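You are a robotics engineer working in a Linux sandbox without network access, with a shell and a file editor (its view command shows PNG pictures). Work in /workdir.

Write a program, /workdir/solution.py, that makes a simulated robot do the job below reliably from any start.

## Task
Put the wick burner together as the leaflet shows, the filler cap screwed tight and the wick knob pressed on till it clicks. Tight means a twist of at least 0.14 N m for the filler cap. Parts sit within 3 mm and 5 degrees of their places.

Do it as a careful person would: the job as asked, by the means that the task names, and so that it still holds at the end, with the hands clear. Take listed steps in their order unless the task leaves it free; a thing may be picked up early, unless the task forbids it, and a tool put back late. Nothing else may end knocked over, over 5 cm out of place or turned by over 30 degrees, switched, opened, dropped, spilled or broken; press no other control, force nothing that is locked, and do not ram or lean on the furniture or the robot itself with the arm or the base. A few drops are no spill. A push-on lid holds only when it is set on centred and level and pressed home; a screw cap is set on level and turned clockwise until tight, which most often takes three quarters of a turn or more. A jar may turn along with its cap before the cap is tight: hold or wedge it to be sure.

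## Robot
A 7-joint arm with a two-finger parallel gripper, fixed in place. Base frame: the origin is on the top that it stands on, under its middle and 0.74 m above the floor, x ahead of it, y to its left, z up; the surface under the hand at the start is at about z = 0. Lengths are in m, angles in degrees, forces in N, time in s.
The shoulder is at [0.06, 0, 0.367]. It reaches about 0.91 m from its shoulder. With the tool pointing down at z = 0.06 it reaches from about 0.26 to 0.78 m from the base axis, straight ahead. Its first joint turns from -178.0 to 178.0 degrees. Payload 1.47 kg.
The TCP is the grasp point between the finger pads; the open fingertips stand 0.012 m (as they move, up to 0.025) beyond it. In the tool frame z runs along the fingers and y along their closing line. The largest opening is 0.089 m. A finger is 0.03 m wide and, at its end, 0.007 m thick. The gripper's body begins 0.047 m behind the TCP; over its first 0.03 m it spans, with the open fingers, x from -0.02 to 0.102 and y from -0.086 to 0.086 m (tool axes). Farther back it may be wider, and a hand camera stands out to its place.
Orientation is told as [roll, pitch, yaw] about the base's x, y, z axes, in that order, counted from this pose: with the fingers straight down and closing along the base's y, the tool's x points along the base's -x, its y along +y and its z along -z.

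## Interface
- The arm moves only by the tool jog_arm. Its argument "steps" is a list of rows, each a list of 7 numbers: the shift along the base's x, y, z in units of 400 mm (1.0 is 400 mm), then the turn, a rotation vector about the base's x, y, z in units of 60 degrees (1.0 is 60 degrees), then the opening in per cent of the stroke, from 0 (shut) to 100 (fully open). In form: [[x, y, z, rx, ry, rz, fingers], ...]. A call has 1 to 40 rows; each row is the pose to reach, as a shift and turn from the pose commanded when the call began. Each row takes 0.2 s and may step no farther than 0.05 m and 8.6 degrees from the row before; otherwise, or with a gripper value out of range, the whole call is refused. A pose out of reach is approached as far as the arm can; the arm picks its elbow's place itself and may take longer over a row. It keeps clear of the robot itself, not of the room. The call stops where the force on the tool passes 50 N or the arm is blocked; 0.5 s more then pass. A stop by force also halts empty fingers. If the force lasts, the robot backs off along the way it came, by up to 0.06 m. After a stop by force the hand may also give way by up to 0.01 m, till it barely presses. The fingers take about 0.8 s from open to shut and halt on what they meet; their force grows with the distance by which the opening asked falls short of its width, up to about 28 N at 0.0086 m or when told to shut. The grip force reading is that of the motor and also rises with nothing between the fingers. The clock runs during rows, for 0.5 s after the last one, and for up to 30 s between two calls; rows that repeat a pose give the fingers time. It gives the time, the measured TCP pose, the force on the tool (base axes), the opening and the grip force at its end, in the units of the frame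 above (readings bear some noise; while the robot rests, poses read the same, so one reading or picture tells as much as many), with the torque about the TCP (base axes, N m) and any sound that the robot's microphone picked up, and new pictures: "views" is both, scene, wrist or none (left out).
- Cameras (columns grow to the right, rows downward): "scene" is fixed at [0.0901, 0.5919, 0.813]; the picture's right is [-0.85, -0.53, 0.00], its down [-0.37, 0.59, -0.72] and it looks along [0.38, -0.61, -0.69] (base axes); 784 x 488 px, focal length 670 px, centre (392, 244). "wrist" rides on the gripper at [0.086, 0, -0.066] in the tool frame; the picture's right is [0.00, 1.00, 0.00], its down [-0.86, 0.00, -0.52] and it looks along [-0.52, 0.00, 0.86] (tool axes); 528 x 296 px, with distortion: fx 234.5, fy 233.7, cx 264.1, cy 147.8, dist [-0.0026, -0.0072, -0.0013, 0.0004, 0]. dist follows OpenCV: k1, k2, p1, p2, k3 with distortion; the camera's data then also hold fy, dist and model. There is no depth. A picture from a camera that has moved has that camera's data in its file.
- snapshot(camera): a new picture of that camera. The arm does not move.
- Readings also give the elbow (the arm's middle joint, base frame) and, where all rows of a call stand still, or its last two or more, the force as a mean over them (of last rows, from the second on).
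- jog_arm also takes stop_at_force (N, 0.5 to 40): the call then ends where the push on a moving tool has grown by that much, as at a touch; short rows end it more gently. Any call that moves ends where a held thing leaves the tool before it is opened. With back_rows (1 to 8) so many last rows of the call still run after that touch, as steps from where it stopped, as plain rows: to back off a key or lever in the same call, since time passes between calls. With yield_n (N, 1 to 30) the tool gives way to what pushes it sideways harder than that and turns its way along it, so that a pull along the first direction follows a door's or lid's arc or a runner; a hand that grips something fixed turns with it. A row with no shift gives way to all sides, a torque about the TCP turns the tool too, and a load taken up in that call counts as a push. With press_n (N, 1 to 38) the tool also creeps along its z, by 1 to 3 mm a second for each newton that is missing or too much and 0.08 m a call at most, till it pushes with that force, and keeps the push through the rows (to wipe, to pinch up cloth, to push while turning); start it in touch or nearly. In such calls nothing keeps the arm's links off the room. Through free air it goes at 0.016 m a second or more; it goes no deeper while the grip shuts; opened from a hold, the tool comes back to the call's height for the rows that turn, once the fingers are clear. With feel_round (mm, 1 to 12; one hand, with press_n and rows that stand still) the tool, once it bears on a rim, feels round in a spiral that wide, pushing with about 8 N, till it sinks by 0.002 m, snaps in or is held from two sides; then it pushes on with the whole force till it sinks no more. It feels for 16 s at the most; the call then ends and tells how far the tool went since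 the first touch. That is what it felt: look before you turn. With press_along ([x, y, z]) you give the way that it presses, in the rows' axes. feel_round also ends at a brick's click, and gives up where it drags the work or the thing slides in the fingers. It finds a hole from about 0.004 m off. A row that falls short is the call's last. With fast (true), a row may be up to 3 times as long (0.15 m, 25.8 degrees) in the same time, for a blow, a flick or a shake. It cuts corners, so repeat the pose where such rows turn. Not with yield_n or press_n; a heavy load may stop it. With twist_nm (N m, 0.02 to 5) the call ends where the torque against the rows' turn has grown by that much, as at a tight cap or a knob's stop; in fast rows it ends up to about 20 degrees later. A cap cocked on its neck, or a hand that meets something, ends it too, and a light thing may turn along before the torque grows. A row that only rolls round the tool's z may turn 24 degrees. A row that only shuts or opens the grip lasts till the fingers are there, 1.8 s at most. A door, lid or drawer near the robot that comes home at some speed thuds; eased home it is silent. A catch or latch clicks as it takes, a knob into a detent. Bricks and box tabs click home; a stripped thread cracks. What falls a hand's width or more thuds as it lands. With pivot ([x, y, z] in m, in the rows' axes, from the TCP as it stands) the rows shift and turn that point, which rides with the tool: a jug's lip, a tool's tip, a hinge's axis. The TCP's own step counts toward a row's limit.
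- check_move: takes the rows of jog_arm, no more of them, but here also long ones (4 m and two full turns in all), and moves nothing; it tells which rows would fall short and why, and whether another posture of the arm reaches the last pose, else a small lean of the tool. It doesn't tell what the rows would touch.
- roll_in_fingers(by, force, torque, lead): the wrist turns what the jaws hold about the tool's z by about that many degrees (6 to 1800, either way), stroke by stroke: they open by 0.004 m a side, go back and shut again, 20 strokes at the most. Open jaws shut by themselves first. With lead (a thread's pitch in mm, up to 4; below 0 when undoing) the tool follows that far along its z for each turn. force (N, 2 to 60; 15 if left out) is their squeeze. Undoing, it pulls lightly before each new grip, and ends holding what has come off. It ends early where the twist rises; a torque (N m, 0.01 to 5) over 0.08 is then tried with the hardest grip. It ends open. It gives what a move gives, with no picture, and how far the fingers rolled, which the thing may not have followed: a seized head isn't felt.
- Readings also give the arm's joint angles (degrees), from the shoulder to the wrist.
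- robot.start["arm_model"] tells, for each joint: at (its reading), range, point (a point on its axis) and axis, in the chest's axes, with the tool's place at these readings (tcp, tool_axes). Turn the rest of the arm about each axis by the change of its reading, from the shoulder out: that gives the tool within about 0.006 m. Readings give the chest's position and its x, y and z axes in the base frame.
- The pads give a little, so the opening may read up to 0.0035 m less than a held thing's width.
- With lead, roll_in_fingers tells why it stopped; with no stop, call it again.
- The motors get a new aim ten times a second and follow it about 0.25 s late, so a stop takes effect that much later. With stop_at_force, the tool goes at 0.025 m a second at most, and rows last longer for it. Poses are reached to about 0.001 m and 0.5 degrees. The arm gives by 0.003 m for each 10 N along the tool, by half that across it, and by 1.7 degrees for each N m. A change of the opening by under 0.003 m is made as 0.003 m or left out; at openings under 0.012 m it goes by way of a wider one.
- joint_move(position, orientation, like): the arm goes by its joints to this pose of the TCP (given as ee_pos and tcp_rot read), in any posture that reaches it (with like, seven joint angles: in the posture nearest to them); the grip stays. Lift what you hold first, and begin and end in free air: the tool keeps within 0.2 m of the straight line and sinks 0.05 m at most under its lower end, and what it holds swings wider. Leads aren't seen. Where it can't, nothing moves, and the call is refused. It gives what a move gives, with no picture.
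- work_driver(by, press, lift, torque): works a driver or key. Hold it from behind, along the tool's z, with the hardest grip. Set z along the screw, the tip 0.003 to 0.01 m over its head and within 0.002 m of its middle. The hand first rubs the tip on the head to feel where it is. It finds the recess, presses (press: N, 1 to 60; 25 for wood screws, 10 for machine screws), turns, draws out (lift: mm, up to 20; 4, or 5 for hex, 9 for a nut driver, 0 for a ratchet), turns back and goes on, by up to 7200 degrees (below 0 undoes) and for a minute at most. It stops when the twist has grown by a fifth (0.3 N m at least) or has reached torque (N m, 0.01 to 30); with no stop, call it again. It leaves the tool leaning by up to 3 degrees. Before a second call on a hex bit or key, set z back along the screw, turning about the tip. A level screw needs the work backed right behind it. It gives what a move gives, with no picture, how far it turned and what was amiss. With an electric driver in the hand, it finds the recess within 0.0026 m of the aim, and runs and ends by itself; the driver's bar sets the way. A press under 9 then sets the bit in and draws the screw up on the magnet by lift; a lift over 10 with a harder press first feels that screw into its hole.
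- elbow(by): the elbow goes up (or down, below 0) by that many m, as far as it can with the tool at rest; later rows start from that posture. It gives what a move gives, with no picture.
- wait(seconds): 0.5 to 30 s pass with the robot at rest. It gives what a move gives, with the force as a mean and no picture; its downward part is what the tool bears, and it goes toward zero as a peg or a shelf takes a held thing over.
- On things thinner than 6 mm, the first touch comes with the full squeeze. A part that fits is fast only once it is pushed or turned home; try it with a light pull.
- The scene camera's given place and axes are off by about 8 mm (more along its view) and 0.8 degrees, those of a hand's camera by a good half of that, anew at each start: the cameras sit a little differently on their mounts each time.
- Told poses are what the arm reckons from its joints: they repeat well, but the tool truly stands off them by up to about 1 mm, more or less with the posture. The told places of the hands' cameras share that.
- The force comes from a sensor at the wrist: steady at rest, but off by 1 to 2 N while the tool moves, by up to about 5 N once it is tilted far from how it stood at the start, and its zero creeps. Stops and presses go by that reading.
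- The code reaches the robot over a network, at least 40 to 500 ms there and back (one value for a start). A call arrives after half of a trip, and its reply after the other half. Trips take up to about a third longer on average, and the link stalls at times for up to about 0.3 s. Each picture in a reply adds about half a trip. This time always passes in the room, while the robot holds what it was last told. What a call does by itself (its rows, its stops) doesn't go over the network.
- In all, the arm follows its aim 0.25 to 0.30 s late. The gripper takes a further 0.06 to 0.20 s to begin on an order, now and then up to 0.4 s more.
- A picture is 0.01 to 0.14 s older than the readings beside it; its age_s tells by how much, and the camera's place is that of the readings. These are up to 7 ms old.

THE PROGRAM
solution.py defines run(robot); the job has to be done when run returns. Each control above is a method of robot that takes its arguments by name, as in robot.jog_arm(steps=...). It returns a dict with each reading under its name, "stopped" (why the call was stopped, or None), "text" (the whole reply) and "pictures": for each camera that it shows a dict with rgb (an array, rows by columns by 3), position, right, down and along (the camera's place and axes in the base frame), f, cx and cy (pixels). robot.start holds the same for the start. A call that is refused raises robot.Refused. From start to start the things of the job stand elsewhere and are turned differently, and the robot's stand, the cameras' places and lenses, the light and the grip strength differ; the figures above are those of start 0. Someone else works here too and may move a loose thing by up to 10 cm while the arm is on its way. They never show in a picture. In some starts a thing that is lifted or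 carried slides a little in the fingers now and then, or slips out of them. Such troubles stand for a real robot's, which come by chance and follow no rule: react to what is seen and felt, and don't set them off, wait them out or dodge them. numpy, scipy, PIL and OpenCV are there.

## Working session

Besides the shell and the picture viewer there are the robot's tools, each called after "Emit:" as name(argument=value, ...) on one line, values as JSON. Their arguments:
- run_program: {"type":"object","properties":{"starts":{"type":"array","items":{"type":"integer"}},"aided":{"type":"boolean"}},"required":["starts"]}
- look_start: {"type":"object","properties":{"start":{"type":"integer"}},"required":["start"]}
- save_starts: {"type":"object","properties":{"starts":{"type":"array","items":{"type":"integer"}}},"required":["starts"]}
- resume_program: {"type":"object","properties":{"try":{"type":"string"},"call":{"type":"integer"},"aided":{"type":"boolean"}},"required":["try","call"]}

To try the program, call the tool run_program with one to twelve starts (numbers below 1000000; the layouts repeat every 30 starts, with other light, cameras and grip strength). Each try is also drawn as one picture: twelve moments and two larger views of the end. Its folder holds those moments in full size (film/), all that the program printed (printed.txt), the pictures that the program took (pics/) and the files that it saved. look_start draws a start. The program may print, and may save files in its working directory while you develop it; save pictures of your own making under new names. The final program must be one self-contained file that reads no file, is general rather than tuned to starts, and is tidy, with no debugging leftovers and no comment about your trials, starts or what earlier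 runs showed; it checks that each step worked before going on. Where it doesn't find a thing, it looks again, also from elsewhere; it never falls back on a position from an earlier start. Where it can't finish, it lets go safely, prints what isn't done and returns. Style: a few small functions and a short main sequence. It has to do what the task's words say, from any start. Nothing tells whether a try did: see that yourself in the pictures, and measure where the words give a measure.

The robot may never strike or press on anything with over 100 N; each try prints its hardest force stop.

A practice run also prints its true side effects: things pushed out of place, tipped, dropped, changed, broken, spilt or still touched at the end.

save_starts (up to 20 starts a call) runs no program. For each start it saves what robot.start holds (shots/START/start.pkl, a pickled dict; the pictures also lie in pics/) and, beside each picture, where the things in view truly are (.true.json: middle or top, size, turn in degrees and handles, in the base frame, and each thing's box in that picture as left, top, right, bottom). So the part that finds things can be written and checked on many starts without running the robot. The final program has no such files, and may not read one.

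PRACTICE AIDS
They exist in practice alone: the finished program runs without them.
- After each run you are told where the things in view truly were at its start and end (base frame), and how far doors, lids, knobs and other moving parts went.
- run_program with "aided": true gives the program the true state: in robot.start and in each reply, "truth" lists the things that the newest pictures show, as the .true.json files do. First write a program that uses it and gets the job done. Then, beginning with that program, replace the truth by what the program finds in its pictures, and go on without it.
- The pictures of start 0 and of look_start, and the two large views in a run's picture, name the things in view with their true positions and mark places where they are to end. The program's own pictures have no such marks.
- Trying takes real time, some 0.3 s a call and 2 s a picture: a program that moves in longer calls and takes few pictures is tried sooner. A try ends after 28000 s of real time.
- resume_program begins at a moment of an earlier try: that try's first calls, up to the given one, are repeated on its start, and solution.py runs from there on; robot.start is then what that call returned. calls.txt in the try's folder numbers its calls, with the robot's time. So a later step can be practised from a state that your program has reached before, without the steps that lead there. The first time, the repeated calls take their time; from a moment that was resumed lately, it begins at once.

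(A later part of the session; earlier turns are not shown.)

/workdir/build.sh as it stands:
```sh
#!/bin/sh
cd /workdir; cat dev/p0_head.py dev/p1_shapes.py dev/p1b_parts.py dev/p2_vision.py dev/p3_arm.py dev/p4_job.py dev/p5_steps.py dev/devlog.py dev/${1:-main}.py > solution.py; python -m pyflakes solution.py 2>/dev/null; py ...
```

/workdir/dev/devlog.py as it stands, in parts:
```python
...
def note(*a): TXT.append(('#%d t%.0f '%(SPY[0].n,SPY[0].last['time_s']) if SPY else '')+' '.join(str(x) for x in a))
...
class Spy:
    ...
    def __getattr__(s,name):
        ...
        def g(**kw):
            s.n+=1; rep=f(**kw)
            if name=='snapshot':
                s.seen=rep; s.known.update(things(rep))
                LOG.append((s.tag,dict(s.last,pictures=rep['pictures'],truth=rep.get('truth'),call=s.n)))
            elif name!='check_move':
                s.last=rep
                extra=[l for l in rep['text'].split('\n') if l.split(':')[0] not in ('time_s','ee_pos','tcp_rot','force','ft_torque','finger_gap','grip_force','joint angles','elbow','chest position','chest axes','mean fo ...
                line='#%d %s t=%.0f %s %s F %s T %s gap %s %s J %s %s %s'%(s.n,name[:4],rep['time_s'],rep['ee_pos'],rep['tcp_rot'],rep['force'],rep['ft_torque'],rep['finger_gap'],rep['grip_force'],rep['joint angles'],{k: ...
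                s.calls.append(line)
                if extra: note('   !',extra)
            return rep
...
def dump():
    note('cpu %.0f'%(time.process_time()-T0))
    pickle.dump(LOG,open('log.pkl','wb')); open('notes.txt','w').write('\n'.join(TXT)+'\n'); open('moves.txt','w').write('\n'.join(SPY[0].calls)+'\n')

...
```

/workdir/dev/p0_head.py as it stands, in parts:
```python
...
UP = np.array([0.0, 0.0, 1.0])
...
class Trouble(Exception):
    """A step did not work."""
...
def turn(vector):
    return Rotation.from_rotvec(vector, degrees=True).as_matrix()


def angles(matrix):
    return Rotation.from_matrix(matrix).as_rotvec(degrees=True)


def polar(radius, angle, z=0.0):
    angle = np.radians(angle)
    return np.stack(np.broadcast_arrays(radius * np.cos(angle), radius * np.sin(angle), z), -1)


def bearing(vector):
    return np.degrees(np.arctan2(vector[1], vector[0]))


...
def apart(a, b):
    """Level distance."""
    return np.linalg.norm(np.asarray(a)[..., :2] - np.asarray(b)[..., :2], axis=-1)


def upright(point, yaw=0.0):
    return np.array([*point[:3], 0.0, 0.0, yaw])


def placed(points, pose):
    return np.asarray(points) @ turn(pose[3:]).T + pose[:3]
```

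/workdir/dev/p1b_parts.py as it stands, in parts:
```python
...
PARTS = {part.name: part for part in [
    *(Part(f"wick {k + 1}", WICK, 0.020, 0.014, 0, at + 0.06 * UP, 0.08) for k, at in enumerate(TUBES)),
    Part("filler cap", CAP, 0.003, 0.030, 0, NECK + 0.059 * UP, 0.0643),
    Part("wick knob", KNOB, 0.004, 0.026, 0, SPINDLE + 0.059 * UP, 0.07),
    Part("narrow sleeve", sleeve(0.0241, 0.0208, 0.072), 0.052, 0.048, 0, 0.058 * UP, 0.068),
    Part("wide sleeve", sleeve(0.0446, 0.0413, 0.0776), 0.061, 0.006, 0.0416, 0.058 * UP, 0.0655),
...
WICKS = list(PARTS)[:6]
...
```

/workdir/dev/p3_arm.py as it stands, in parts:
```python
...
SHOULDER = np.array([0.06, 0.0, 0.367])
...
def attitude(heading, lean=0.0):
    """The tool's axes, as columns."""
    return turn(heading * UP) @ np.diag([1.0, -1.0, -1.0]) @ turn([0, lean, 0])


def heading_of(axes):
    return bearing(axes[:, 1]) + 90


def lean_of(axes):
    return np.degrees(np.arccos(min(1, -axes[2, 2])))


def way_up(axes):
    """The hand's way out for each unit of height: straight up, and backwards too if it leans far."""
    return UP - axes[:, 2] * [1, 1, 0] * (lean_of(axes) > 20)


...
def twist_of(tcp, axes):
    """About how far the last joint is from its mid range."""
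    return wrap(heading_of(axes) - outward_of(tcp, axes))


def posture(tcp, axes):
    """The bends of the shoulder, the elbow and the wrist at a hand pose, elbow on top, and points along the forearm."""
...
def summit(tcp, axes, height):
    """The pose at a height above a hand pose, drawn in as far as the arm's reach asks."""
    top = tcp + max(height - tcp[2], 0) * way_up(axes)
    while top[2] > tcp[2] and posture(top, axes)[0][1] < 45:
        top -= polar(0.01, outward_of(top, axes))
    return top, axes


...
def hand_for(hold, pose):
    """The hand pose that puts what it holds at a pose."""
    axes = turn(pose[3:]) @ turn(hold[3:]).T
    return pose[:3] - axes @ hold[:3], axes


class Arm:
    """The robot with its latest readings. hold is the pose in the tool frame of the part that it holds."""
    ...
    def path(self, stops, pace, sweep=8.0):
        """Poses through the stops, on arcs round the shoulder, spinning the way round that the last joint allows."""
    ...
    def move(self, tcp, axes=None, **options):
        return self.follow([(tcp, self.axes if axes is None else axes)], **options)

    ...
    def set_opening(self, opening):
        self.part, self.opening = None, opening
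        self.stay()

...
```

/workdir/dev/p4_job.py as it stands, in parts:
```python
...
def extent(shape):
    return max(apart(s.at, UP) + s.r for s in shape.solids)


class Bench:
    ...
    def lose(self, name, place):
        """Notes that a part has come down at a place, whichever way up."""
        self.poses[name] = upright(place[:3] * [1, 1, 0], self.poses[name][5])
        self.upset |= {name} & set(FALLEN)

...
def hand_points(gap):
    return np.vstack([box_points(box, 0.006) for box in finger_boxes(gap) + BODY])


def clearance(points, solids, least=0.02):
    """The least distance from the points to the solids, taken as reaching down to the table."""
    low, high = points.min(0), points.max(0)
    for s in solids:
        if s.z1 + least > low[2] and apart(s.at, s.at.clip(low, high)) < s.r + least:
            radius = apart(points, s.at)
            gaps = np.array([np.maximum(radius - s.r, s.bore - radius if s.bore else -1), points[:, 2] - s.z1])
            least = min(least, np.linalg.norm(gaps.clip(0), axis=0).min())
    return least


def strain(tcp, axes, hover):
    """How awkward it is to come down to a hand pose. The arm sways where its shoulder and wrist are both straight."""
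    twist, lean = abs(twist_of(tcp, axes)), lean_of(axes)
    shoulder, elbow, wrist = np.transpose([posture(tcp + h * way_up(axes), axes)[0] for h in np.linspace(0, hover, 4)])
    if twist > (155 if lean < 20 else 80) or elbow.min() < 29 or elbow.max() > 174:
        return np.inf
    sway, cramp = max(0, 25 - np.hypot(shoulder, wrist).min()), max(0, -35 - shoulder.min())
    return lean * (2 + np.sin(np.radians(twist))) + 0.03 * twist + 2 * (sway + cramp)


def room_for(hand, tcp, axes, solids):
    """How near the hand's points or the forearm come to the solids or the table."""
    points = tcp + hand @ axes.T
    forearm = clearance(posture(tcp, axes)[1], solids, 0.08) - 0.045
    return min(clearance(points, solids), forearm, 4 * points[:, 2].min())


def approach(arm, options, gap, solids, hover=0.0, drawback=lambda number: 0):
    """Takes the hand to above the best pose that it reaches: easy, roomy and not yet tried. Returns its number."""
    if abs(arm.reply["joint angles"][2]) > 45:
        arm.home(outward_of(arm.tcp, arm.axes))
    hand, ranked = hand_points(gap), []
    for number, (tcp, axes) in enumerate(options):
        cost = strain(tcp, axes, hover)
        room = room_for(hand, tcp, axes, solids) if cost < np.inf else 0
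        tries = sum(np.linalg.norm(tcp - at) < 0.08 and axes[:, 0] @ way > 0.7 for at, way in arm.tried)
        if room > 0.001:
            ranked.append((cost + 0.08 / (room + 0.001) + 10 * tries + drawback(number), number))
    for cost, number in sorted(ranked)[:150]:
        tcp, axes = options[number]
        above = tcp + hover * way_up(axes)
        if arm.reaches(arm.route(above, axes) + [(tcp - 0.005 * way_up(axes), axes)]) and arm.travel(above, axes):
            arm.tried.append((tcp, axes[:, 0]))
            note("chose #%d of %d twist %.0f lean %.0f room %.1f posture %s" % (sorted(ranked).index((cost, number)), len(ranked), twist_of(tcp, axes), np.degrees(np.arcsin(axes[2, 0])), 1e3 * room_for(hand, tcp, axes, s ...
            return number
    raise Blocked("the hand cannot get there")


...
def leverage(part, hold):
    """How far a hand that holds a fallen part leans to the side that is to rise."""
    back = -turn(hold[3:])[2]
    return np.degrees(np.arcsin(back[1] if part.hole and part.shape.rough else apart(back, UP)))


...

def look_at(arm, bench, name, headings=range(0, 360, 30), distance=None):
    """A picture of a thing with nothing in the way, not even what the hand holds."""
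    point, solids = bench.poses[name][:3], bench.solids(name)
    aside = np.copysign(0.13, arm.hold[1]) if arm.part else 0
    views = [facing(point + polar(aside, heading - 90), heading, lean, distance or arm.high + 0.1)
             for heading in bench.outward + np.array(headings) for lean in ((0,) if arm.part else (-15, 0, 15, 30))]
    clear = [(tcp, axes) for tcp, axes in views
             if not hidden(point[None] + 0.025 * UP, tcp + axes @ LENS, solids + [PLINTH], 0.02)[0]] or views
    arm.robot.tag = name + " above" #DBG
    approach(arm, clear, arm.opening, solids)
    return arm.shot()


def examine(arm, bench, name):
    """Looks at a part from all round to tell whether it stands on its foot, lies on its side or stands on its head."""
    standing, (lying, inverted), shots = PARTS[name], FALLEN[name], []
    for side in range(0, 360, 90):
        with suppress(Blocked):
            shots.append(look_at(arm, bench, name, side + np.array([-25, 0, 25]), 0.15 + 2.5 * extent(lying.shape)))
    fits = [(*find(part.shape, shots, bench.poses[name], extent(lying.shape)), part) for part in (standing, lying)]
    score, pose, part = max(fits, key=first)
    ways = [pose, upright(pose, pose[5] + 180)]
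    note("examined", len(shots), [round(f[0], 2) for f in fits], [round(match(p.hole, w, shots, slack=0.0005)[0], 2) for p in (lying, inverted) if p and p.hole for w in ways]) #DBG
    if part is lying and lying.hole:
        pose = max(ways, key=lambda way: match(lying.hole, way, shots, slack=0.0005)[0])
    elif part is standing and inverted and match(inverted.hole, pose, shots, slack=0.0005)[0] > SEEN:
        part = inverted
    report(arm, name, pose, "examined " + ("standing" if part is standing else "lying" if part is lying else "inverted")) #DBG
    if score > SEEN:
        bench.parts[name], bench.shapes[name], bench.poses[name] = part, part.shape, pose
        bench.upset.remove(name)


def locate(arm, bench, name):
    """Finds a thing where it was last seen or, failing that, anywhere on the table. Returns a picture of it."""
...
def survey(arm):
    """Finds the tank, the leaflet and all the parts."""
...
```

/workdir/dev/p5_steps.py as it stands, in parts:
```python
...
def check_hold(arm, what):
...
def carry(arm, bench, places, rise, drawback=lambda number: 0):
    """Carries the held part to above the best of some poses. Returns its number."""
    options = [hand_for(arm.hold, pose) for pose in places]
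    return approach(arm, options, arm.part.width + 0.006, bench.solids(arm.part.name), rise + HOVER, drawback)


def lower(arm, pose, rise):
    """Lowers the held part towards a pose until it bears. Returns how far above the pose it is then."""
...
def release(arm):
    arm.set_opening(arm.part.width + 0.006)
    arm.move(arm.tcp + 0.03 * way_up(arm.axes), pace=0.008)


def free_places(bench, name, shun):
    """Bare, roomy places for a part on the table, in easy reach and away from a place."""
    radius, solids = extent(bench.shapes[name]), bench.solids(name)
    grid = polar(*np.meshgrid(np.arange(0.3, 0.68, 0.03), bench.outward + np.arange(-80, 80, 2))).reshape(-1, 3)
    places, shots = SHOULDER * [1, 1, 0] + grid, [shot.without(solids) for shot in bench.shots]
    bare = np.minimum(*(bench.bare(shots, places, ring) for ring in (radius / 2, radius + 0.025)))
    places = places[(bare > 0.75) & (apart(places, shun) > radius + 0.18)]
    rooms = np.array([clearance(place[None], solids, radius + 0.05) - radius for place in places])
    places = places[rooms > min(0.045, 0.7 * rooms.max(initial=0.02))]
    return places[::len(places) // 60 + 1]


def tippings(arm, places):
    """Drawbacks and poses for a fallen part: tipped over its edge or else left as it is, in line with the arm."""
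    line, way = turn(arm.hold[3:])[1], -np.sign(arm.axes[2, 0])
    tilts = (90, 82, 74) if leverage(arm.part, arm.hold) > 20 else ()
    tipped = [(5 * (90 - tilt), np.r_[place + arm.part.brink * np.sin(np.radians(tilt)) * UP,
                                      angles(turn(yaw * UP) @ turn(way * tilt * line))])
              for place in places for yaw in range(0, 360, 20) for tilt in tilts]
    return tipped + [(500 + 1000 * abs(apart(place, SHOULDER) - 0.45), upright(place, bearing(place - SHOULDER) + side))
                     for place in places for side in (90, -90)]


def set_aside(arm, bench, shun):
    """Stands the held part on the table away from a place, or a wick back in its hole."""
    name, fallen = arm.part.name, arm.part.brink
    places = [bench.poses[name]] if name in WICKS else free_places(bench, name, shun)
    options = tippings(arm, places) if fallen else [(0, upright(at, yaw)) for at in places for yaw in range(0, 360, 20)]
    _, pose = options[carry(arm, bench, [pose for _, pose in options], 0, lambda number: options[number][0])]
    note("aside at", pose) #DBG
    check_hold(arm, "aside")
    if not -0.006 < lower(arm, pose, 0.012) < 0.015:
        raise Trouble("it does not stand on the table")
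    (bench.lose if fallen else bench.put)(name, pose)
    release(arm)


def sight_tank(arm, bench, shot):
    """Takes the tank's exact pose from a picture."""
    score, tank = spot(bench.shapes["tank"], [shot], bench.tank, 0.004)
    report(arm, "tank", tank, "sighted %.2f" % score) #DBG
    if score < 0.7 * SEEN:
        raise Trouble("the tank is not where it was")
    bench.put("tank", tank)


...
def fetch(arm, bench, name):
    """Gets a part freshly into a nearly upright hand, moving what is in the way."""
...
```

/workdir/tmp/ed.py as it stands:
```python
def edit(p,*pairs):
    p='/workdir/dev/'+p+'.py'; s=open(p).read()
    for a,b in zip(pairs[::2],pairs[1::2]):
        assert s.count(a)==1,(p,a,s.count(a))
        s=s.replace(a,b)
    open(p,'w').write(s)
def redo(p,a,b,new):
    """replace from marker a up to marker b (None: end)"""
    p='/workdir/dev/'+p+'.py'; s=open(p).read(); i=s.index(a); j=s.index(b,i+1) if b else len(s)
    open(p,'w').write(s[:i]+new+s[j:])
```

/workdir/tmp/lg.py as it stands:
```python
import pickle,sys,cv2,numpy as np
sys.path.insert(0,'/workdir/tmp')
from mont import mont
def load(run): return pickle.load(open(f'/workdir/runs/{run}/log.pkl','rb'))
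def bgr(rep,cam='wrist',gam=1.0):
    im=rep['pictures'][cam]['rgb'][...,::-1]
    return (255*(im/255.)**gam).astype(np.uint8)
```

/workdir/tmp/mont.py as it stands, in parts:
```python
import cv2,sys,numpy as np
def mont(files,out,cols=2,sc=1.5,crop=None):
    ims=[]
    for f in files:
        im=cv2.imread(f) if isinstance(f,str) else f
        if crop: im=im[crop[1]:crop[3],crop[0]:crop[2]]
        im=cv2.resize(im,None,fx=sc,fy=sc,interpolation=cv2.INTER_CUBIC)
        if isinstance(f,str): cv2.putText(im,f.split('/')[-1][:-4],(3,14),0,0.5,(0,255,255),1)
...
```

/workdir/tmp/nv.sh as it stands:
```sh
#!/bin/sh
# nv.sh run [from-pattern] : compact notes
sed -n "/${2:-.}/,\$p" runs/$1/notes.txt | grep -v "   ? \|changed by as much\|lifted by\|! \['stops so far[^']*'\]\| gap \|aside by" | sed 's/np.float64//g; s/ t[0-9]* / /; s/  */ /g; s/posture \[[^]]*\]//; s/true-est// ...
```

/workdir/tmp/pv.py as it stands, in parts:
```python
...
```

```bash
cd /workdir && python - <<'E'
exec(open('tmp/ed.py').read())
edit('p3_arm','''    """The pose at a height above a hand pose, drawn in as far as the arm's reach asks."""
    top =''','''    """The pose at a height above a hand pose, with no forward lean and drawn in as far as the arm's reach asks."""
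    if tcp[2] < height - 0.01 and axes[2, 0] > 0:
        axes = attitude(heading_of(axes))
    top =''')
redo('p4_job','def strain(','def room_for(','''def strain(tcp, axes, hover):
    """How awkward it is to come down to a hand pose. The arm sways where its shoulder and wrist are both straight."""
    twist, lean = abs(twist_of(tcp, axes)), lean_of(axes)
    if twist > (155 if lean < 20 else 80) or axes[2, 0] > 0.35 and apart(tcp, SHOULDER) < 0.6:
        return np.inf
    shoulder, elbow, wrist = np.transpose([posture(tcp + h * way_up(axes), axes)[0] for h in np.linspace(0, hover, 4)])
    if elbow.min() < 29 or elbow.max() > 174:
        return np.inf
    sway, cramp = max(0, 25 - np.hypot(shoulder, wrist).min()), max(0, -35 - shoulder.min())
    return lean * (2 + np.sin(np.radians(twist))) + 0.03 * twist + 2 * (sway + cramp)


''')
edit('p4_job','''    hand, ranked = hand_points(gap), []
''','''    hand, ranked = hand_points(gap), []
    laden = np.vstack([hand, placed(hull_points(arm.part.shape), arm.hold)]) if arm.part else hand
''','''        tries = sum(''','''        if room > 0.001 and lean_of(axes) > 20:
            room = min(room, *(room_for(laden, tcp + s * hover * way_up(axes), axes, solids) for s in (0.4, 1)))
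        tries = sum(''','''def clearance(''','''def hull_points(shape):
    return np.vstack([s.at + polar(s.r, np.arange(0, 360, 30), z) for s in shape.solids for z in (s.z0, s.z1)])


def clearance(''',
'''def look_at(arm, bench, name, headings=range(0, 360, 30), distance=None):''','''def look_at(arm, bench, name, headings=range(0, 360, 30), leans=(-15, 0, 15, 30), distance=None):''',
'''for lean in ((0,) if arm.part else (-15, 0, 15, 30))]''','''for lean in ((0,) if arm.part else leans)]''',
'''    for side in range(0, 360, 90):
        with suppress(Blocked):
            shots.append(look_at(arm, bench, name, side + np.array([-25, 0, 25]), 0.15 + 2.5 * extent(lying.shape)))
''','''    distance = 0.15 + 2.5 * extent(lying.shape)
    for side in range(-120, 121, 60):
        with suppress(Blocked):
            shots.append(look_at(arm, bench, name, (side - 20, side, side + 20), (-19,), distance))
    shots = shots or [look_at(arm, bench, name)]
''')
redo('p5_steps','def tippings(','def sight_tank(','''def tippings(arm, places):
    """Drawbacks and poses for a fallen part: tipped over its edge or else left as it is, in line with the arm."""
    line, way = turn(arm.hold[3:])[1], -np.sign(arm.axes[2, 0])
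    middle = hull_points(arm.part.shape).mean(0)
    for place in places:
        for tilt in (90, 82, 74) if leverage(arm.part, arm.hold) > 20 else ():
            for yaw in range(0, 360, 20):
                axes, height = turn(yaw * UP) @ turn(way * tilt * line), arm.part.brink * np.sin(np.radians(tilt))
                yield 5 * (90 - tilt), np.r_[(place - axes @ middle)[:2], height, angles(axes)]
        far = apart(place, SHOULDER) > 0.62
        for yaw in (-30, 0, 30) if far or apart(place, SHOULDER) < 0.49 else ():
            yield 500 + abs(yaw), upright(place, bearing(place - SHOULDER) + (90 if far else -90) + yaw)


def set_aside(arm, bench, shun):
    """Stands the held part on the table away from a place, or a wick back in its hole. A fallen part is turned up."""
    name, fallen = arm.part.name, arm.part.brink
    places = [bench.poses[name]] if name in WICKS else free_places(bench, name, SHOULDER if fallen else shun)
    options = [(0, upright(place, yaw)) for place in places for yaw in range(0, 360, 20)]
    options = list(tippings(arm, places)) if fallen else options
    _, pose = options[carry(arm, bench, [pose for _, pose in options], 0, lambda number: options[number][0])]
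    note("aside at", pose) #DBG
    check_hold(arm, "aside")
    if not -0.012 < lower(arm, pose, 0.012) < 0.015:
        raise Trouble("it does not stand on the table")
    (bench.lose if fallen else bench.put)(name, pose)
    release(arm)


''')
edit('p5_steps','np.arange(0.3, 0.68, 0.03)','np.arange(0.3, 0.73, 0.03)')
edit('devlog',"and_never","and_never") if 0 else 0
s=open('dev/devlog.py').read().replace("'mean force',","'mean force','stops so far',"); open('dev/devlog.py','w').write(s)
E
cat > dev/e13.py <<'E'
def safely(arm, bench, name, job):
    for _ in range(3):
        try:
            return job()
        except Trouble as t:
            note("TROUBLE", name, t); print(name, t)
            if isinstance(t, Slipped): bench.lose(arm.part.name, arm.carried); arm.part = None
            arm.move(arm.tcp + 0.06 * way_up(arm.axes), pace=0.008)


def topple(arm, bench, name, rng):
    """Drops the part from low down, tilted by 75 degrees."""
    fetch(arm, bench, name)
    places = free_places(bench, name, SHOULDER); places = places[rng.permutation(len(places))]
    line, size = turn(arm.hold[3:])[1], extent(PARTS[name].shape)
    poses = [np.r_[p[:2], size + .012, angles(turn(y * UP) @ turn(t * line))] for p in places[:25] for y in range(0, 360, 30) for t in (-68, 68)]
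    hands = [hand_for(arm.hold, p) for p in poses]
    for k, (tcp, axes) in enumerate(hands):
        if axes[2, 0] > 0: poses[k][2] += max(0, 0.075 - tcp[2])
        else: poses[k][2] += max(0, 0.10 - tcp[2])
    pose = poses[carry(arm, bench, poses, 0, lambda n: 150 * rng.random())]
    arm.move(*hand_for(arm.hold, pose), pace=0.015, rest=1, stop_at_force=6)
    note("dropped at", arm.carried)
    bench.lose(name, arm.carried); arm.set_opening(min(.088, arm.part.width + 0.03)); arm.move(arm.tcp + 0.06 * way_up(arm.axes), pace=0.008)


def run(robot):
    robot = Spy(robot)
    arm = Arm(robot); rng = np.random.default_rng(int(1e4 * abs(robot.start["joint angles"][0])))
    try:
        bench = survey(arm)
        for name in ("wind shield", "filler cap", "wick knob", "narrow sleeve", "wide sleeve", "filler cap", "wick knob"):
            note("===== knock", name); arm.tried.clear()
            safely(arm, bench, name, lambda: topple(arm, bench, name, rng))
            note("===== right", name); arm.tried.clear()
            safely(arm, bench, name, lambda: (fetch(arm, bench, name), set_aside(arm, bench, SHOULDER), locate(arm, bench, name)))
            if arm.part: break
    finally:
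        dump()
E
./build.sh e13
```

```text
(no output)
```

Emit:
run_program(starts=[0,17,20,32], aided=true)

```text
start 0: the program ran to its end; ended at 218 s after 99 calls; force stops 0; side effects: ws shield is still touched; picture: runs/028_start0/film.png
truly, at the start (base frame, m): stove tank middle [0.501, -0.11, 0.086], turned 171.0 degrees; stove wick middle [0.367, 0.105, 0.025], turned -174.0 degrees; stove wick middle [0.331, 0.101, 0.025], turned -174.0 degrees; stove wick middle [0.295, 0.097, 0.025], turned -174.0 degrees; stove wick middle [0.371, 0.069, 0.025], turned -174.0 degrees; stove wick middle [0.335, 0.065, 0.025], turned -174.0 degrees; stove wick middle [0.299, 0.061, 0.025], turned -174.0 degrees; narrow burner sleeve middle [0.647, 0.085, 0.036], turned -175.0 degrees; flame spreader middle [0.733, 0.088, 0.012], turned -157.0 degrees; wide burner sleeve middle [0.687, -0.095, 0.039], turned -179.0 degrees; wind shield middle [0.258, -0.111, 0.049], turned 175.0 degrees; pan support middle [0.851, -0.244, 0.013], turned 164.0 degrees; filler cap middle [0.822, 0.021, 0.009], turned -162.0 degrees; wick knob middle [0.205, 0.031, 0.011], turned -149.0 degrees; wick holder middle [0.333, 0.083, 0.011], turned -174.0 degrees
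truly, at the end (base frame, m): stove tank middle [0.501, -0.11, 0.086], turned 171.0 degrees; stove wick middle [0.367, 0.105, 0.025], turned -174.0 degrees; stove wick middle [0.331, 0.101, 0.025], turned -174.0 degrees; stove wick middle [0.295, 0.097, 0.025], turned -174.0 degrees; stove wick middle [0.371, 0.069, 0.025], turned -174.0 degrees; stove wick middle [0.335, 0.065, 0.025], turned -174.0 degrees; stove wick middle [0.299, 0.061, 0.025], turned -174.0 degrees; narrow burner sleeve middle [0.647, 0.085, 0.036], turned -175.0 degrees; flame spreader middle [0.733, 0.088, 0.012], turned -157.0 degrees; wide burner sleeve middle [0.687, -0.095, 0.039], turned -179.0 degrees; wind shield middle [0.67, -0.247, 0.363], turned 173.0 degrees; pan support middle [0.851, -0.244, 0.013], turned 164.0 degrees; filler cap middle [0.822, 0.021, 0.009], turned -162.0 degrees; wick knob middle [0.205, 0.031, 0.011], turned -149.0 degrees; leaflet middle [0.359, -0.372, 0.133], turned 173.0 degrees
wind shield the hand cannot get there
wind shield the hand cannot get there
wind shield the hand cannot get there
wind shield the hand cannot get there
wind shield the hand cannot get there
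wind shield the hand cannot get there

start 17: the program ran to its end; ended at 2533 s after 1126 calls; force stops 0; side effects: ws filler on the floor; ws knob on the floor; picture: runs/028_start17/film.png
truly, at the start (base frame, m): stove tank middle [0.494, -0.041, 0.086], turned 177.0 degrees; stove wick middle [0.336, 0.069, 0.025], turned -175.0 degrees; stove wick middle [0.3, 0.066, 0.025], turned -175.0 degrees; stove wick middle [0.264, 0.063, 0.025], turned -175.0 degrees; stove wick middle [0.339, 0.033, 0.025], turned -175.0 degrees; stove wick middle [0.303, 0.03, 0.025], turned -175.0 degrees; stove wick middle [0.267, 0.027, 0.025], turned -175.0 degrees; narrow burner sleeve middle [0.668, -0.024, 0.036], turned 168.0 degrees; flame spreader middle [0.722, 0.081, 0.012], turned 174.0 degrees; wide burner sleeve middle [0.67, -0.126, 0.039], turned -177.0 degrees; wind shield middle [0.265, -0.136, 0.049], turned 158.0 degrees; pan support middle [0.88, -0.158, 0.013], turned -149.0 degrees; filler cap middle [0.792, 0.033, 0.009], turned 153.0 degrees; wick knob middle [0.149, -0.036, 0.011], turned -177.0 degrees; leaflet middle [0.438, -0.402, 0.133], turned -171.0 degrees; wick holder middle [0.301, 0.048, 0.011], turned -175.0 degrees
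truly, at the end (base frame, m): stove tank middle [0.494, -0.041, 0.086], turned 177.0 degrees; stove wick middle [0.336, 0.069, 0.025], turned -175.0 degrees; stove wick middle [0.3, 0.066, 0.025], turned -175.0 degrees; stove wick middle [0.264, 0.063, 0.025], turned -175.0 degrees; stove wick middle [0.339, 0.033, 0.025], turned -175.0 degrees; stove wick middle [0.303, 0.03, 0.025], turned -175.0 degrees; stove wick middle [0.267, 0.027, 0.025], turned -175.0 degrees; narrow burner sleeve middle [0.416, -0.164, 0.024], turned 166.0 degrees; flame spreader middle [0.722, 0.081, 0.012], turned 174.0 degrees; wide burner sleeve middle [0.294, -0.17, 0.045], turned 180.0 degrees; wind shield middle [0.056, -0.37, 0.062], turned -123.0 degrees; pan support middle [0.88, -0.158, 0.013], turned -149.0 degrees; wick holder middle [0.301, 0.048, 0.011], turned -175.0 degrees
wind shield the fingers do not get round it
wind shield it is out of reach
wind shield it is out of reach
wind shield it is out of reach
filler cap the filler cap is not to be seen
filler cap the filler cap is not to be seen
filler cap the filler cap is not to be seen
narrow sleeve the narrow sleeve is not to be seen
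narrow sleeve it is out of reach
narrow sleeve it is out of reach
wide sleeve it is out of reach
wide sleeve it is out of reach
wide sleeve it is out of reach
filler cap the filler cap is not to be seen
filler cap the filler cap is not to be seen
filler cap the filler cap is not to be seen
filler cap the filler cap is not to be seen
filler cap the filler cap is not to be seen
filler cap the filler cap is not to be seen
wick knob the wick knob is not to be seen
wick knob the hand cannot get there
wick knob it is not where it was

start 20: the program ran to its end; ended at 1508 s after 691 calls; force stops 0; side effects: ws inner on the floor; ws outer on the floor; ws filler on the floor; picture: runs/028_start20/film.png
truly, at the start (base frame, m): stove tank middle [0.502, -0.063, 0.086], turned -175.0 degrees; stove wick middle [0.332, 0.03, 0.025], turned 160.0 degrees; stove wick middle [0.298, 0.043, 0.025], turned 160.0 degrees; stove wick middle [0.264, 0.055, 0.025], turned 160.0 degrees; stove wick middle [0.32, -0.004, 0.025], turned 160.0 degrees; stove wick middle [0.286, 0.009, 0.025], turned 160.0 degrees; stove wick middle [0.252, 0.021, 0.025], turned 160.0 degrees; narrow burner sleeve middle [0.67, 0.073, 0.036], turned -178.0 degrees; flame spreader middle [0.765, 0.078, 0.012], turned -158.0 degrees; wide burner sleeve middle [0.696, -0.131, 0.039], turned 162.0 degrees; wind shield middle [0.291, -0.12, 0.049], turned 168.0 degrees; pan support middle [0.877, -0.164, 0.013], turned 159.0 degrees; filler cap middle [0.85, 0.019, 0.009], turned 161.0 degrees; wick knob middle [0.159, 0.021, 0.011], turned 157.0 degrees; leaflet middle [0.318, -0.337, 0.133], turned -175.0 degrees; wick holder middle [0.292, 0.026, 0.011], turned 160.0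 degrees
truly, at the end (base frame, m): stove tank middle [0.502, -0.063, 0.086], turned -175.0 degrees; stove wick middle [0.332, 0.03, 0.025], turned 160.0 degrees; stove wick middle [0.298, 0.043, 0.025], turned 160.0 degrees; stove wick middle [0.264, 0.055, 0.025], turned 160.0 degrees; stove wick middle [0.32, -0.004, 0.025], turned 160.0 degrees; stove wick middle [0.286, 0.009, 0.025], turned 160.0 degrees; stove wick middle [0.252, 0.021, 0.025], turned 160.0 degrees; flame spreader middle [0.765, 0.078, 0.012], turned -158.0 degrees; wind shield middle [0.642, -0.317, 0.062], turned -58.0 degrees; pan support middle [0.877, -0.164, 0.013], turned 159.0 degrees; wick knob middle [0.362, 0.002, 0.012], turned 18.0 degrees; wick holder middle [0.292, 0.026, 0.011], turned 160.0 degrees; leaflet middle [0.318, -0.337, 0.133], turned -175.0 degrees
wind shield it is out of reach
wind shield it is out of reach
wind shield it is out of reach
filler cap the filler cap is not to be seen
filler cap the filler cap is not to be seen
filler cap the filler cap is not to be seen
wick knob it is out of reach
wick knob it is out of reach
wick knob it is out of reach
narrow sleeve the hand cannot get there
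narrow sleeve it is out of reach
narrow sleeve it is out of reach
wide sleeve the hand cannot get there
wide sleeve the wide sleeve is not to be seen
wide sleeve it is out of reach
wide sleeve it is out of reach
filler cap it is out of reach
filler cap it is out of reach
filler cap it is out of reach
filler cap it is out of reach
filler cap it is out of reach
filler cap it is out of reach
wick knob the hand cannot get there
wick knob it is out of reach
wick knob it is out of reach
wick knob it is out of reach
wick knob it is out of reach
wick knob it is out of reach

start 32: the program ran to its end; ended at 1678 s after 798 calls; force stops 0; side effects: ws shield is still touched; picture: runs/028_start32/film.png
truly, at the start (base frame, m): stove tank middle [0.494, -0.067, 0.086], turned -179.0 degrees; stove wick middle [0.332, 0.104, 0.025], turned -174.0 degrees; stove wick middle [0.296, 0.1, 0.025], turned -174.0 degrees; stove wick middle [0.26, 0.097, 0.025], turned -174.0 degrees; stove wick middle [0.335, 0.068, 0.025], turned -174.0 degrees; stove wick middle [0.3, 0.064, 0.025], turned -174.0 degrees; stove wick middle [0.264, 0.061, 0.025], turned -174.0 degrees; narrow burner sleeve middle [0.688, -0.011, 0.036], turned -160.0 degrees; flame spreader middle [0.745, 0.086, 0.012], turned -161.0 degrees; wide burner sleeve middle [0.669, -0.136, 0.039], turned 175.0 degrees; wind shield middle [0.305, -0.114, 0.049], turned -177.0 degrees; pan support middle [0.854, -0.159, 0.013], turned -152.0 degrees; filler cap middle [0.856, 0.023, 0.009], turned -178.0 degrees; wick knob middle [0.208, -0.084, 0.011], turned -171.0 degrees; leaflet middle [0.485, -0.395, 0.133], turned 170.0 degrees
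truly, at the end (base frame, m): stove tank middle [0.494, -0.067, 0.086], turned -179.0 degrees; stove wick middle [0.332, 0.104, 0.025], turned -174.0 degrees; stove wick middle [0.296, 0.1, 0.025], turned -174.0 degrees; stove wick middle [0.26, 0.097, 0.025], turned -174.0 degrees; stove wick middle [0.335, 0.068, 0.025], turned -174.0 degrees; stove wick middle [0.3, 0.064, 0.025], turned -174.0 degrees; stove wick middle [0.264, 0.061, 0.025], turned -174.0 degrees; narrow burner sleeve middle [0.688, -0.011, 0.036], turned -160.0 degrees; flame spreader middle [0.745, 0.086, 0.012], turned -161.0 degrees; wide burner sleeve middle [0.669, -0.136, 0.039], turned 175.0 degrees; wind shield middle [0.183, -0.364, 0.202], turned 15.0 degrees; pan support middle [0.854, -0.159, 0.013], turned -152.0 degrees; filler cap middle [0.856, 0.023, 0.009], turned -178.0 degrees; wick knob middle [0.208, -0.084, 0.011], turned -171.0 degrees; leaflet middle [0.485, -0.395, 0.133], turned 170.0 degrees
wind shield there is no good grip
wind shield there is no good grip
wind shield there is no good grip
```

```bash
cd /workdir && for s in 32 17 20; do echo "--- $s"; tmp/nv.sh 028_start$s "===== knock" 125 | grep -v "chose\| above \| scan \|check \| look " | grep -v "trouble" | head -48; done
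```

```text
--- 32
#62 ===== knock wind shield
#81 dropped at [ 0.1577 -0.3151 0.0734 -6.1938 -68.3205 26.3113]
#83 ===== right wind shield
#104 examined 4 [(0.36), (0.71)] []
#104 wind shield examined lying [ 0.002 -0.348 0. ]  [ -0.2 0.9 -26. ] tilt 90 yaw 81.0 [ -0. -0. -99.3] 
#118 aside at [ 0.0683 -0.4199 0. 0. 0. -178.8661]
#145 examined 4 [(0.37), (0.75)] []
#145 wind shield examined lying [ 0.067 -0.426 0. ]  [ 0.1 0.7 -27. ] tilt 90 yaw 5.0 [ -0. -0. -175.1] 
#158 aside at [ 0.1171 -0.3554 0. 0. 0. -170.8661]
#183 examined 4 [(0.26), (0.75)] []
#183 wind shield examined lying [ 0.12 -0.359 0. ]  [ -0.6 1. -27. ] tilt 90 yaw 7.0 [ -0. -0. -172.5] 
#196 aside at [ 0.0683 -0.4199 0. 0. 0. -178.8661]
#221 examined 4 [(0.35), (0.76)] []
#221 wind shield examined lying [ 0.066 -0.424 0. ]  [ 0.2 0.1 -27. ] tilt 90 yaw 2.0 [ -0. -0. -177.8] 
#234 aside at [ 0.1583 -0.2834 0. 0. 0. -160.8661]
#259 examined 4 [(0.31), (0.77)] []
#259 wind shield examined lying [ 0.163 -0.287 0. ]  [ -0. 0.7 -26. ] tilt 90 yaw 17.0 [ -0. -0. -163.] 
#272 aside at [ 0.1171 -0.3554 0. 0. 0. -170.8661]
#299 examined 4 [(0.26), (0.75)] []
#299 wind shield examined lying [ 0.119 -0.36 0. ]  [ 0.2 0.5 -26. ] tilt 90 yaw 7.0 [ -0. -0. -173.2] 
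#309 TROUBLE wind shield there is no good grip
#312 aside at [ 0.0683 -0.4199 0. 0. 0. -178.8661]
#339 examined 4 [(0.24), (0.77)] []
#339 wind shield examined lying [ 0.065 -0.425 0. ]  [ -0.3 0.4 -26. ] tilt 90 yaw 4.0 [ -0. -0. -176.1] 
#352 aside at [ 0.1171 -0.3554 0. 0. 0. -170.8661]
#379 examined 4 [(0.25), (0.76)] []
#379 wind shield examined lying [ 0.119 -0.36 0. ]  [ 0.2 1.2 -27. ] tilt 90 yaw 8.0 [ -0. -0. -172.2] 
#392 aside at [ 0.0683 -0.4199 0. 0. 0. -178.8661]
#419 examined 4 [(0.36), (0.77)] []
#419 wind shield examined lying [ 0.065 -0.424 0. ]  [ -0.5 0.2 -27. ] tilt 90 yaw 3.0 [ -0. -0. -177.5] 
#432 aside at [ 0.1583 -0.2834 0. 0. 0. -160.8661]
#459 examined 4 [(0.26), (0.77)] []
#459 wind shield examined lying [ 0.158 -0.288 0. ]  [ -0.1 0.5 -25. ] tilt 90 yaw 17.0 [ -0. -0. -163.] 
#472 aside at [ 0.0895 -0.3287 0. 0. 0. -174.8661]
#501 examined 4 [(0.29), (0.75)] []
#501 wind shield examined lying [ 0.094 -0.335 0. ]  [ -0.5 0.4 -27. ] tilt 90 yaw 0.0 [ -0. -0. -179.9] 
#513 aside at [ 0.0683 -0.4199 0. 0. 0. -178.8661]
#540 examined 4 [(0.3), (0.77)] []
#540 wind shield examined lying [ 0.071 -0.424 0. ]  [ -0.2 0.9 -27. ] tilt 90 yaw -1.0 [ 0. 0. 178.9] 
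#550 TROUBLE wind shield there is no good grip
#553 aside at [ 0.0683 -0.4199 0. 0. 0. -178.8661]
#579 examined 4 [(0.36), (0.76)] []
#579 wind shield examined lying [ 0.067 -0.424 0. ]  [ -0.5 0.9 -27. ] tilt 90 yaw 3.0 [ -0. -0. -177.7] 
#592 aside at [ 0.1583 -0.2834 0. 0. 0. -160.8661]
#618 examined 4 [(0.26), (0.77)] []
#618 wind shield examined lying [ 0.16 -0.287 0. ]  [ 0.6 0.4 -27. ] tilt 90 yaw 18.0 [ -0. -0. -162.] 
#631 aside at [ 0.0895 -0.3287 0. 0. 0. -174.8661]
#659 examined 4 [(0.21), (0.77)] []
--- 17
#59 ===== knock wind shield
#69 TROUBLE wind shield the fingers do not get round it
#89 dropped at [ 0.1211 -0.3233 0.0748 72.3892 -19.3304 -78.3081]
#91 ===== right wind shield
#112 examined 4 [(0.35), (0.72)] []
#112 wind shield examined lying [ 0.055 -0.369 0. ]  [ 0.7 -0.8 -22. ] tilt 90 yaw -123.0 [ 0. 0. 56.6] 
#112 TROUBLE wind shield it is out of reach
#118 TROUBLE wind shield it is out of reach
#125 TROUBLE wind shield it is out of reach
#126 ===== knock filler cap
#148 dropped at [ 0.4005 0.1151 0.0869 -17.4751 98.9427 148.9569]
#149 ! ['heard: thud, thud, thud, thud']
#150 ! ['heard: thud, thud']
#150 ===== right filler cap
#189 TROUBLE filler cap the filler cap is not to be seen
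#190 ! ['out of reach, approached as far as the arm can: row 6 (row 6: the arm is stretched; short by 0.005 m and 0.0 degrees
#231 TROUBLE filler cap the filler cap is not to be seen
#276 TROUBLE filler cap the filler cap is not to be seen
#277 ! ['out of reach, approached as far as the arm can: row 3 (row 3: the arm is stretched; short by 0.008 m and 0.0 degrees
#277 ===== knock wick knob
#294 aside at [ 0.316 -0.1564 0. 0. 0. 80. ]
#318 dropped at [ 0.3163 -0.1559 0.0887 -40.4681 -69.7337 -103.7758]
#320 ===== right wick knob
#342 examined 4 [(0.45), (0.3)] [(0.27), (0.0), (0.0), (0.0)]
#342 wick knob examined standing [ 0.266 -0.271 0. ]  [ 0.3 -0.3 0. ] tilt 0 yaw 24.0 [ 0. 0. 80.] 
#360 aside at [ 0.5207 -0.2189 0. 0. 0. 340. ]
#369 ===== knock narrow sleeve
#387 dropped at [ 0.2666 -0.2578 0.0724 -36.8332 -80.5432 -126.9041]
#389 ===== right narrow sleeve
#412 examined 5 [(0.09), (0.17)] []
#412 narrow sleeve examined lying [ 0.439 -0.131 0. ]  [-22.9 -32.7 -11. ] tilt 90 yaw 166.0 [ 0. 0. 41.9] 
#435 examined 5 [(0.06), (0.21)] []
#435 narrow sleeve examined lying [ 0.463 -0.104 0. ]  [-47.2 -60. -11. ] tilt 90 yaw 166.0 [0. 0. 5.] 
#472 examined 5 [(0.06), (0.16)] []
#472 narrow sleeve examined lying [ 0.437 -0.08 0. ]  [-21.5 -84.1 -11. ] tilt 90 yaw 166.0 [ 0. 0. 102.7] 
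#503 examined 4 [(0.12), (0.24)] []
#503 narrow sleeve examined lying [0.286 0.069 0. ]  [ 130.3 -233. -11. ] tilt 90 yaw 166.0 [ 0. 0. 177.] 
#503 TROUBLE narrow sleeve the narrow sleeve is not to be seen
#530 examined 5 [(0.1), (0.18)] []
#530 narrow sleeve examined lying [0.431 0.027 0. ]  [ -15.4 -191.4 -11. ] tilt 90 yaw 166.0 [ 0. 0. 146.9] 
#554 examined 5 [(0.09), (0.21)] []
#554 narrow sleeve examined lying [0.469 0.052 0. ]  [ -53.4 -215.5 -11. ] tilt 90 yaw 166.0 [ 0. 0. 78.9] 
#592 examined 5 [(0.08), (0.2)] []
#592 narrow sleeve examined lying [ 0.399 -0.174 0. ]  [ 17.3 10.1 -11. ] tilt 90 yaw 166.0 [ 0. 0. 54.1] 
#623 examined 4 [(0.13), (0.27)] []
#623 narrow sleeve examined lying [0.278 0.06 0. ]  [ 138.1 -223.8 -11. ] tilt 90 yaw 166.0 [ 0. 0. 11.2] 
#623 TROUBLE narrow sleeve it is out of reach
#630 TROUBLE narrow sleeve it is out of reach
--- 20
#59 ===== knock wind shield
#77 dropped at [ 0.6701 -0.3827 0.0738 -68.5617 5.9831 26.6568]
#79 ===== right wind shield
#90 examined 2 [(0.3), (0.7)] []
#90 wind shield examined lying [ 0.643 -0.317 0. ]  [ -0.5 -0.1 -23. ] tilt 90 yaw -58.0 [ 0. 0. 121.8] 
#90 TROUBLE wind shield it is out of reach
#97 TROUBLE wind shield it is out of reach
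#98 ! ['out of reach, approached as far as the arm can: row 3 (row 3: the arm is stretched; short by 0.008 m and 0.0 degrees)
#104 TROUBLE wind shield it is out of reach
#105 ===== knock filler cap
#124 aside at [ 0.7445 -0.2233 0. 0. 0. 20. ]
#156 dropped at [ 0.4027 0.111 0.0904 -67.904 0.0769 0.1496]
#157 ! ['heard: thud, thud, thud']
#158 ===== right filler cap
#198 TROUBLE filler cap the filler cap is not to be seen
#199 ! ['out of reach, approached as far as the arm can: row 4 (row 4: the arm is stretched; short by 0.006 m and 0.0 degrees
#240 TROUBLE filler cap the filler cap is not to be seen
#241 ! ['out of reach, approached as far as the arm can: row 5 (row 5: the arm is stretched; short by 0.008 m and 0.0 degrees
#251 examined 1 [(0.1), (0.14)] [(-0.01), (0.0), (-0.03), (-0.03)]
#251 filler cap examined lying [0.817 0.164 0. ]  [ -74.5 -382.9 79. ] tilt 0 yaw 86.0 [ 0. 0. 90.4] (old)
#300 examined 2 [(0.07), (0.1)] [(0.0), (-0.02), (-0.07), (-0.07)]
#300 filler cap examined lying [0.669 0.119 0. ]  [ 74.5 -338.1 79. ] tilt 0 yaw 86.0 [ 0. 0. 129.4] (old)
#300 TROUBLE filler cap the filler cap is not to be seen
#301 ===== knock wick knob
#320 aside at [ 0.3247 -0.1411 0. 0. 0. 100. ]
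#343 dropped at [ 0.3663 0.1234 0.0885 -99.0049 -17.2847 -148.9986]
#345 ===== right wick knob
#360 examined 3 [(0.4), (0.4)] [(0.07), (0.27), (-0.01), (-0.01)]
#360 wick knob examined standing [ 0.363 -0.001 0. ]  [-204.2 22.1 0. ] tilt 0 yaw 157.0 [ 0. 0. 115.6] (old)
#360 TROUBLE wick knob it is out of reach
#367 TROUBLE wick knob it is out of reach
#372 TROUBLE wick knob it is out of reach
#373 ===== knock narrow sleeve
#390 dropped at [ 0.409 0.0872 0.0721 23.0357 85.3494 127.2201]
#391 ! ['heard: thud, thud']
#392 ===== right narrow sleeve
#417 examined 5 [(0.07), (0.2)] []
#417 narrow sleeve examined lying [0.475 0.024 0. ]  [195. 49. 0.] tilt 0 yaw -178.0 [ 0. 0. -72.6] (old)
#435 examined 4 [(0.11), (0.28)] []
#435 narrow sleeve examined lying [0.323 0.031 0. ]  [347.5 42.2 0. ] tilt 0 yaw -178.0 [ 0. 0. -74.4] (old)
#439 TROUBLE narrow sleeve the hand cannot get there
#444 TROUBLE narrow sleeve it is out of reach
#449 TROUBLE narrow sleeve it is out of reach
#450 ===== knock wide sleeve
#472 TROUBLE wide sleeve the hand cannot get there
#476 aside at [ 0.4311 0.1201 0. 0. 0. 140. ]
#499 dropped at [ 0.4315 0.1202 0.0678 -37.651 -80.292 -127.1751]
#500 ! ['heard: thud']
```

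```bash
cd /workdir
python - <<'E'
import sys; sys.path.insert(0,'tmp')
from lg import *
for run,n in (('028_start17','narrow'),('028_start17','wide'),('028_start20','knob'),('028_start17','knob')):
    print(run,n,[r['call'] for t,r in load(run) if n in t and 'above' in t and r['call']>70][:40])
E
python tmp/pv.py 028_start17:394,400,406,412 028_start20:352,356,360 027_start1:114,125 
```

```text
028_start17 narrow [373, 394, 397, 401, 404, 408, 412, 416, 420, 424, 428, 431, 435, 452, 456, 460, 464, 468, 472, 488, 491, 495, 499, 503, 510, 514, 518, 522, 526, 530, 534, 538, 542, 546, 550, 554, 571, 577, 581, 584]
028_start17 wide [635, 657, 660, 663, 666, 669, 672, 675, 678, 681, 684, 701, 705, 708, 711, 714, 729, 732, 743, 752]
028_start20 knob [305, 330, 349, 353, 357, 360, 367, 372, 439, 662, 670, 675, 680, 685, 690]
028_start17 knob [282, 304, 326, 330, 334, 338, 342, 369, 1038, 1059, 1062, 1078, 1094, 1100, 1103, 1107, 1121]
```

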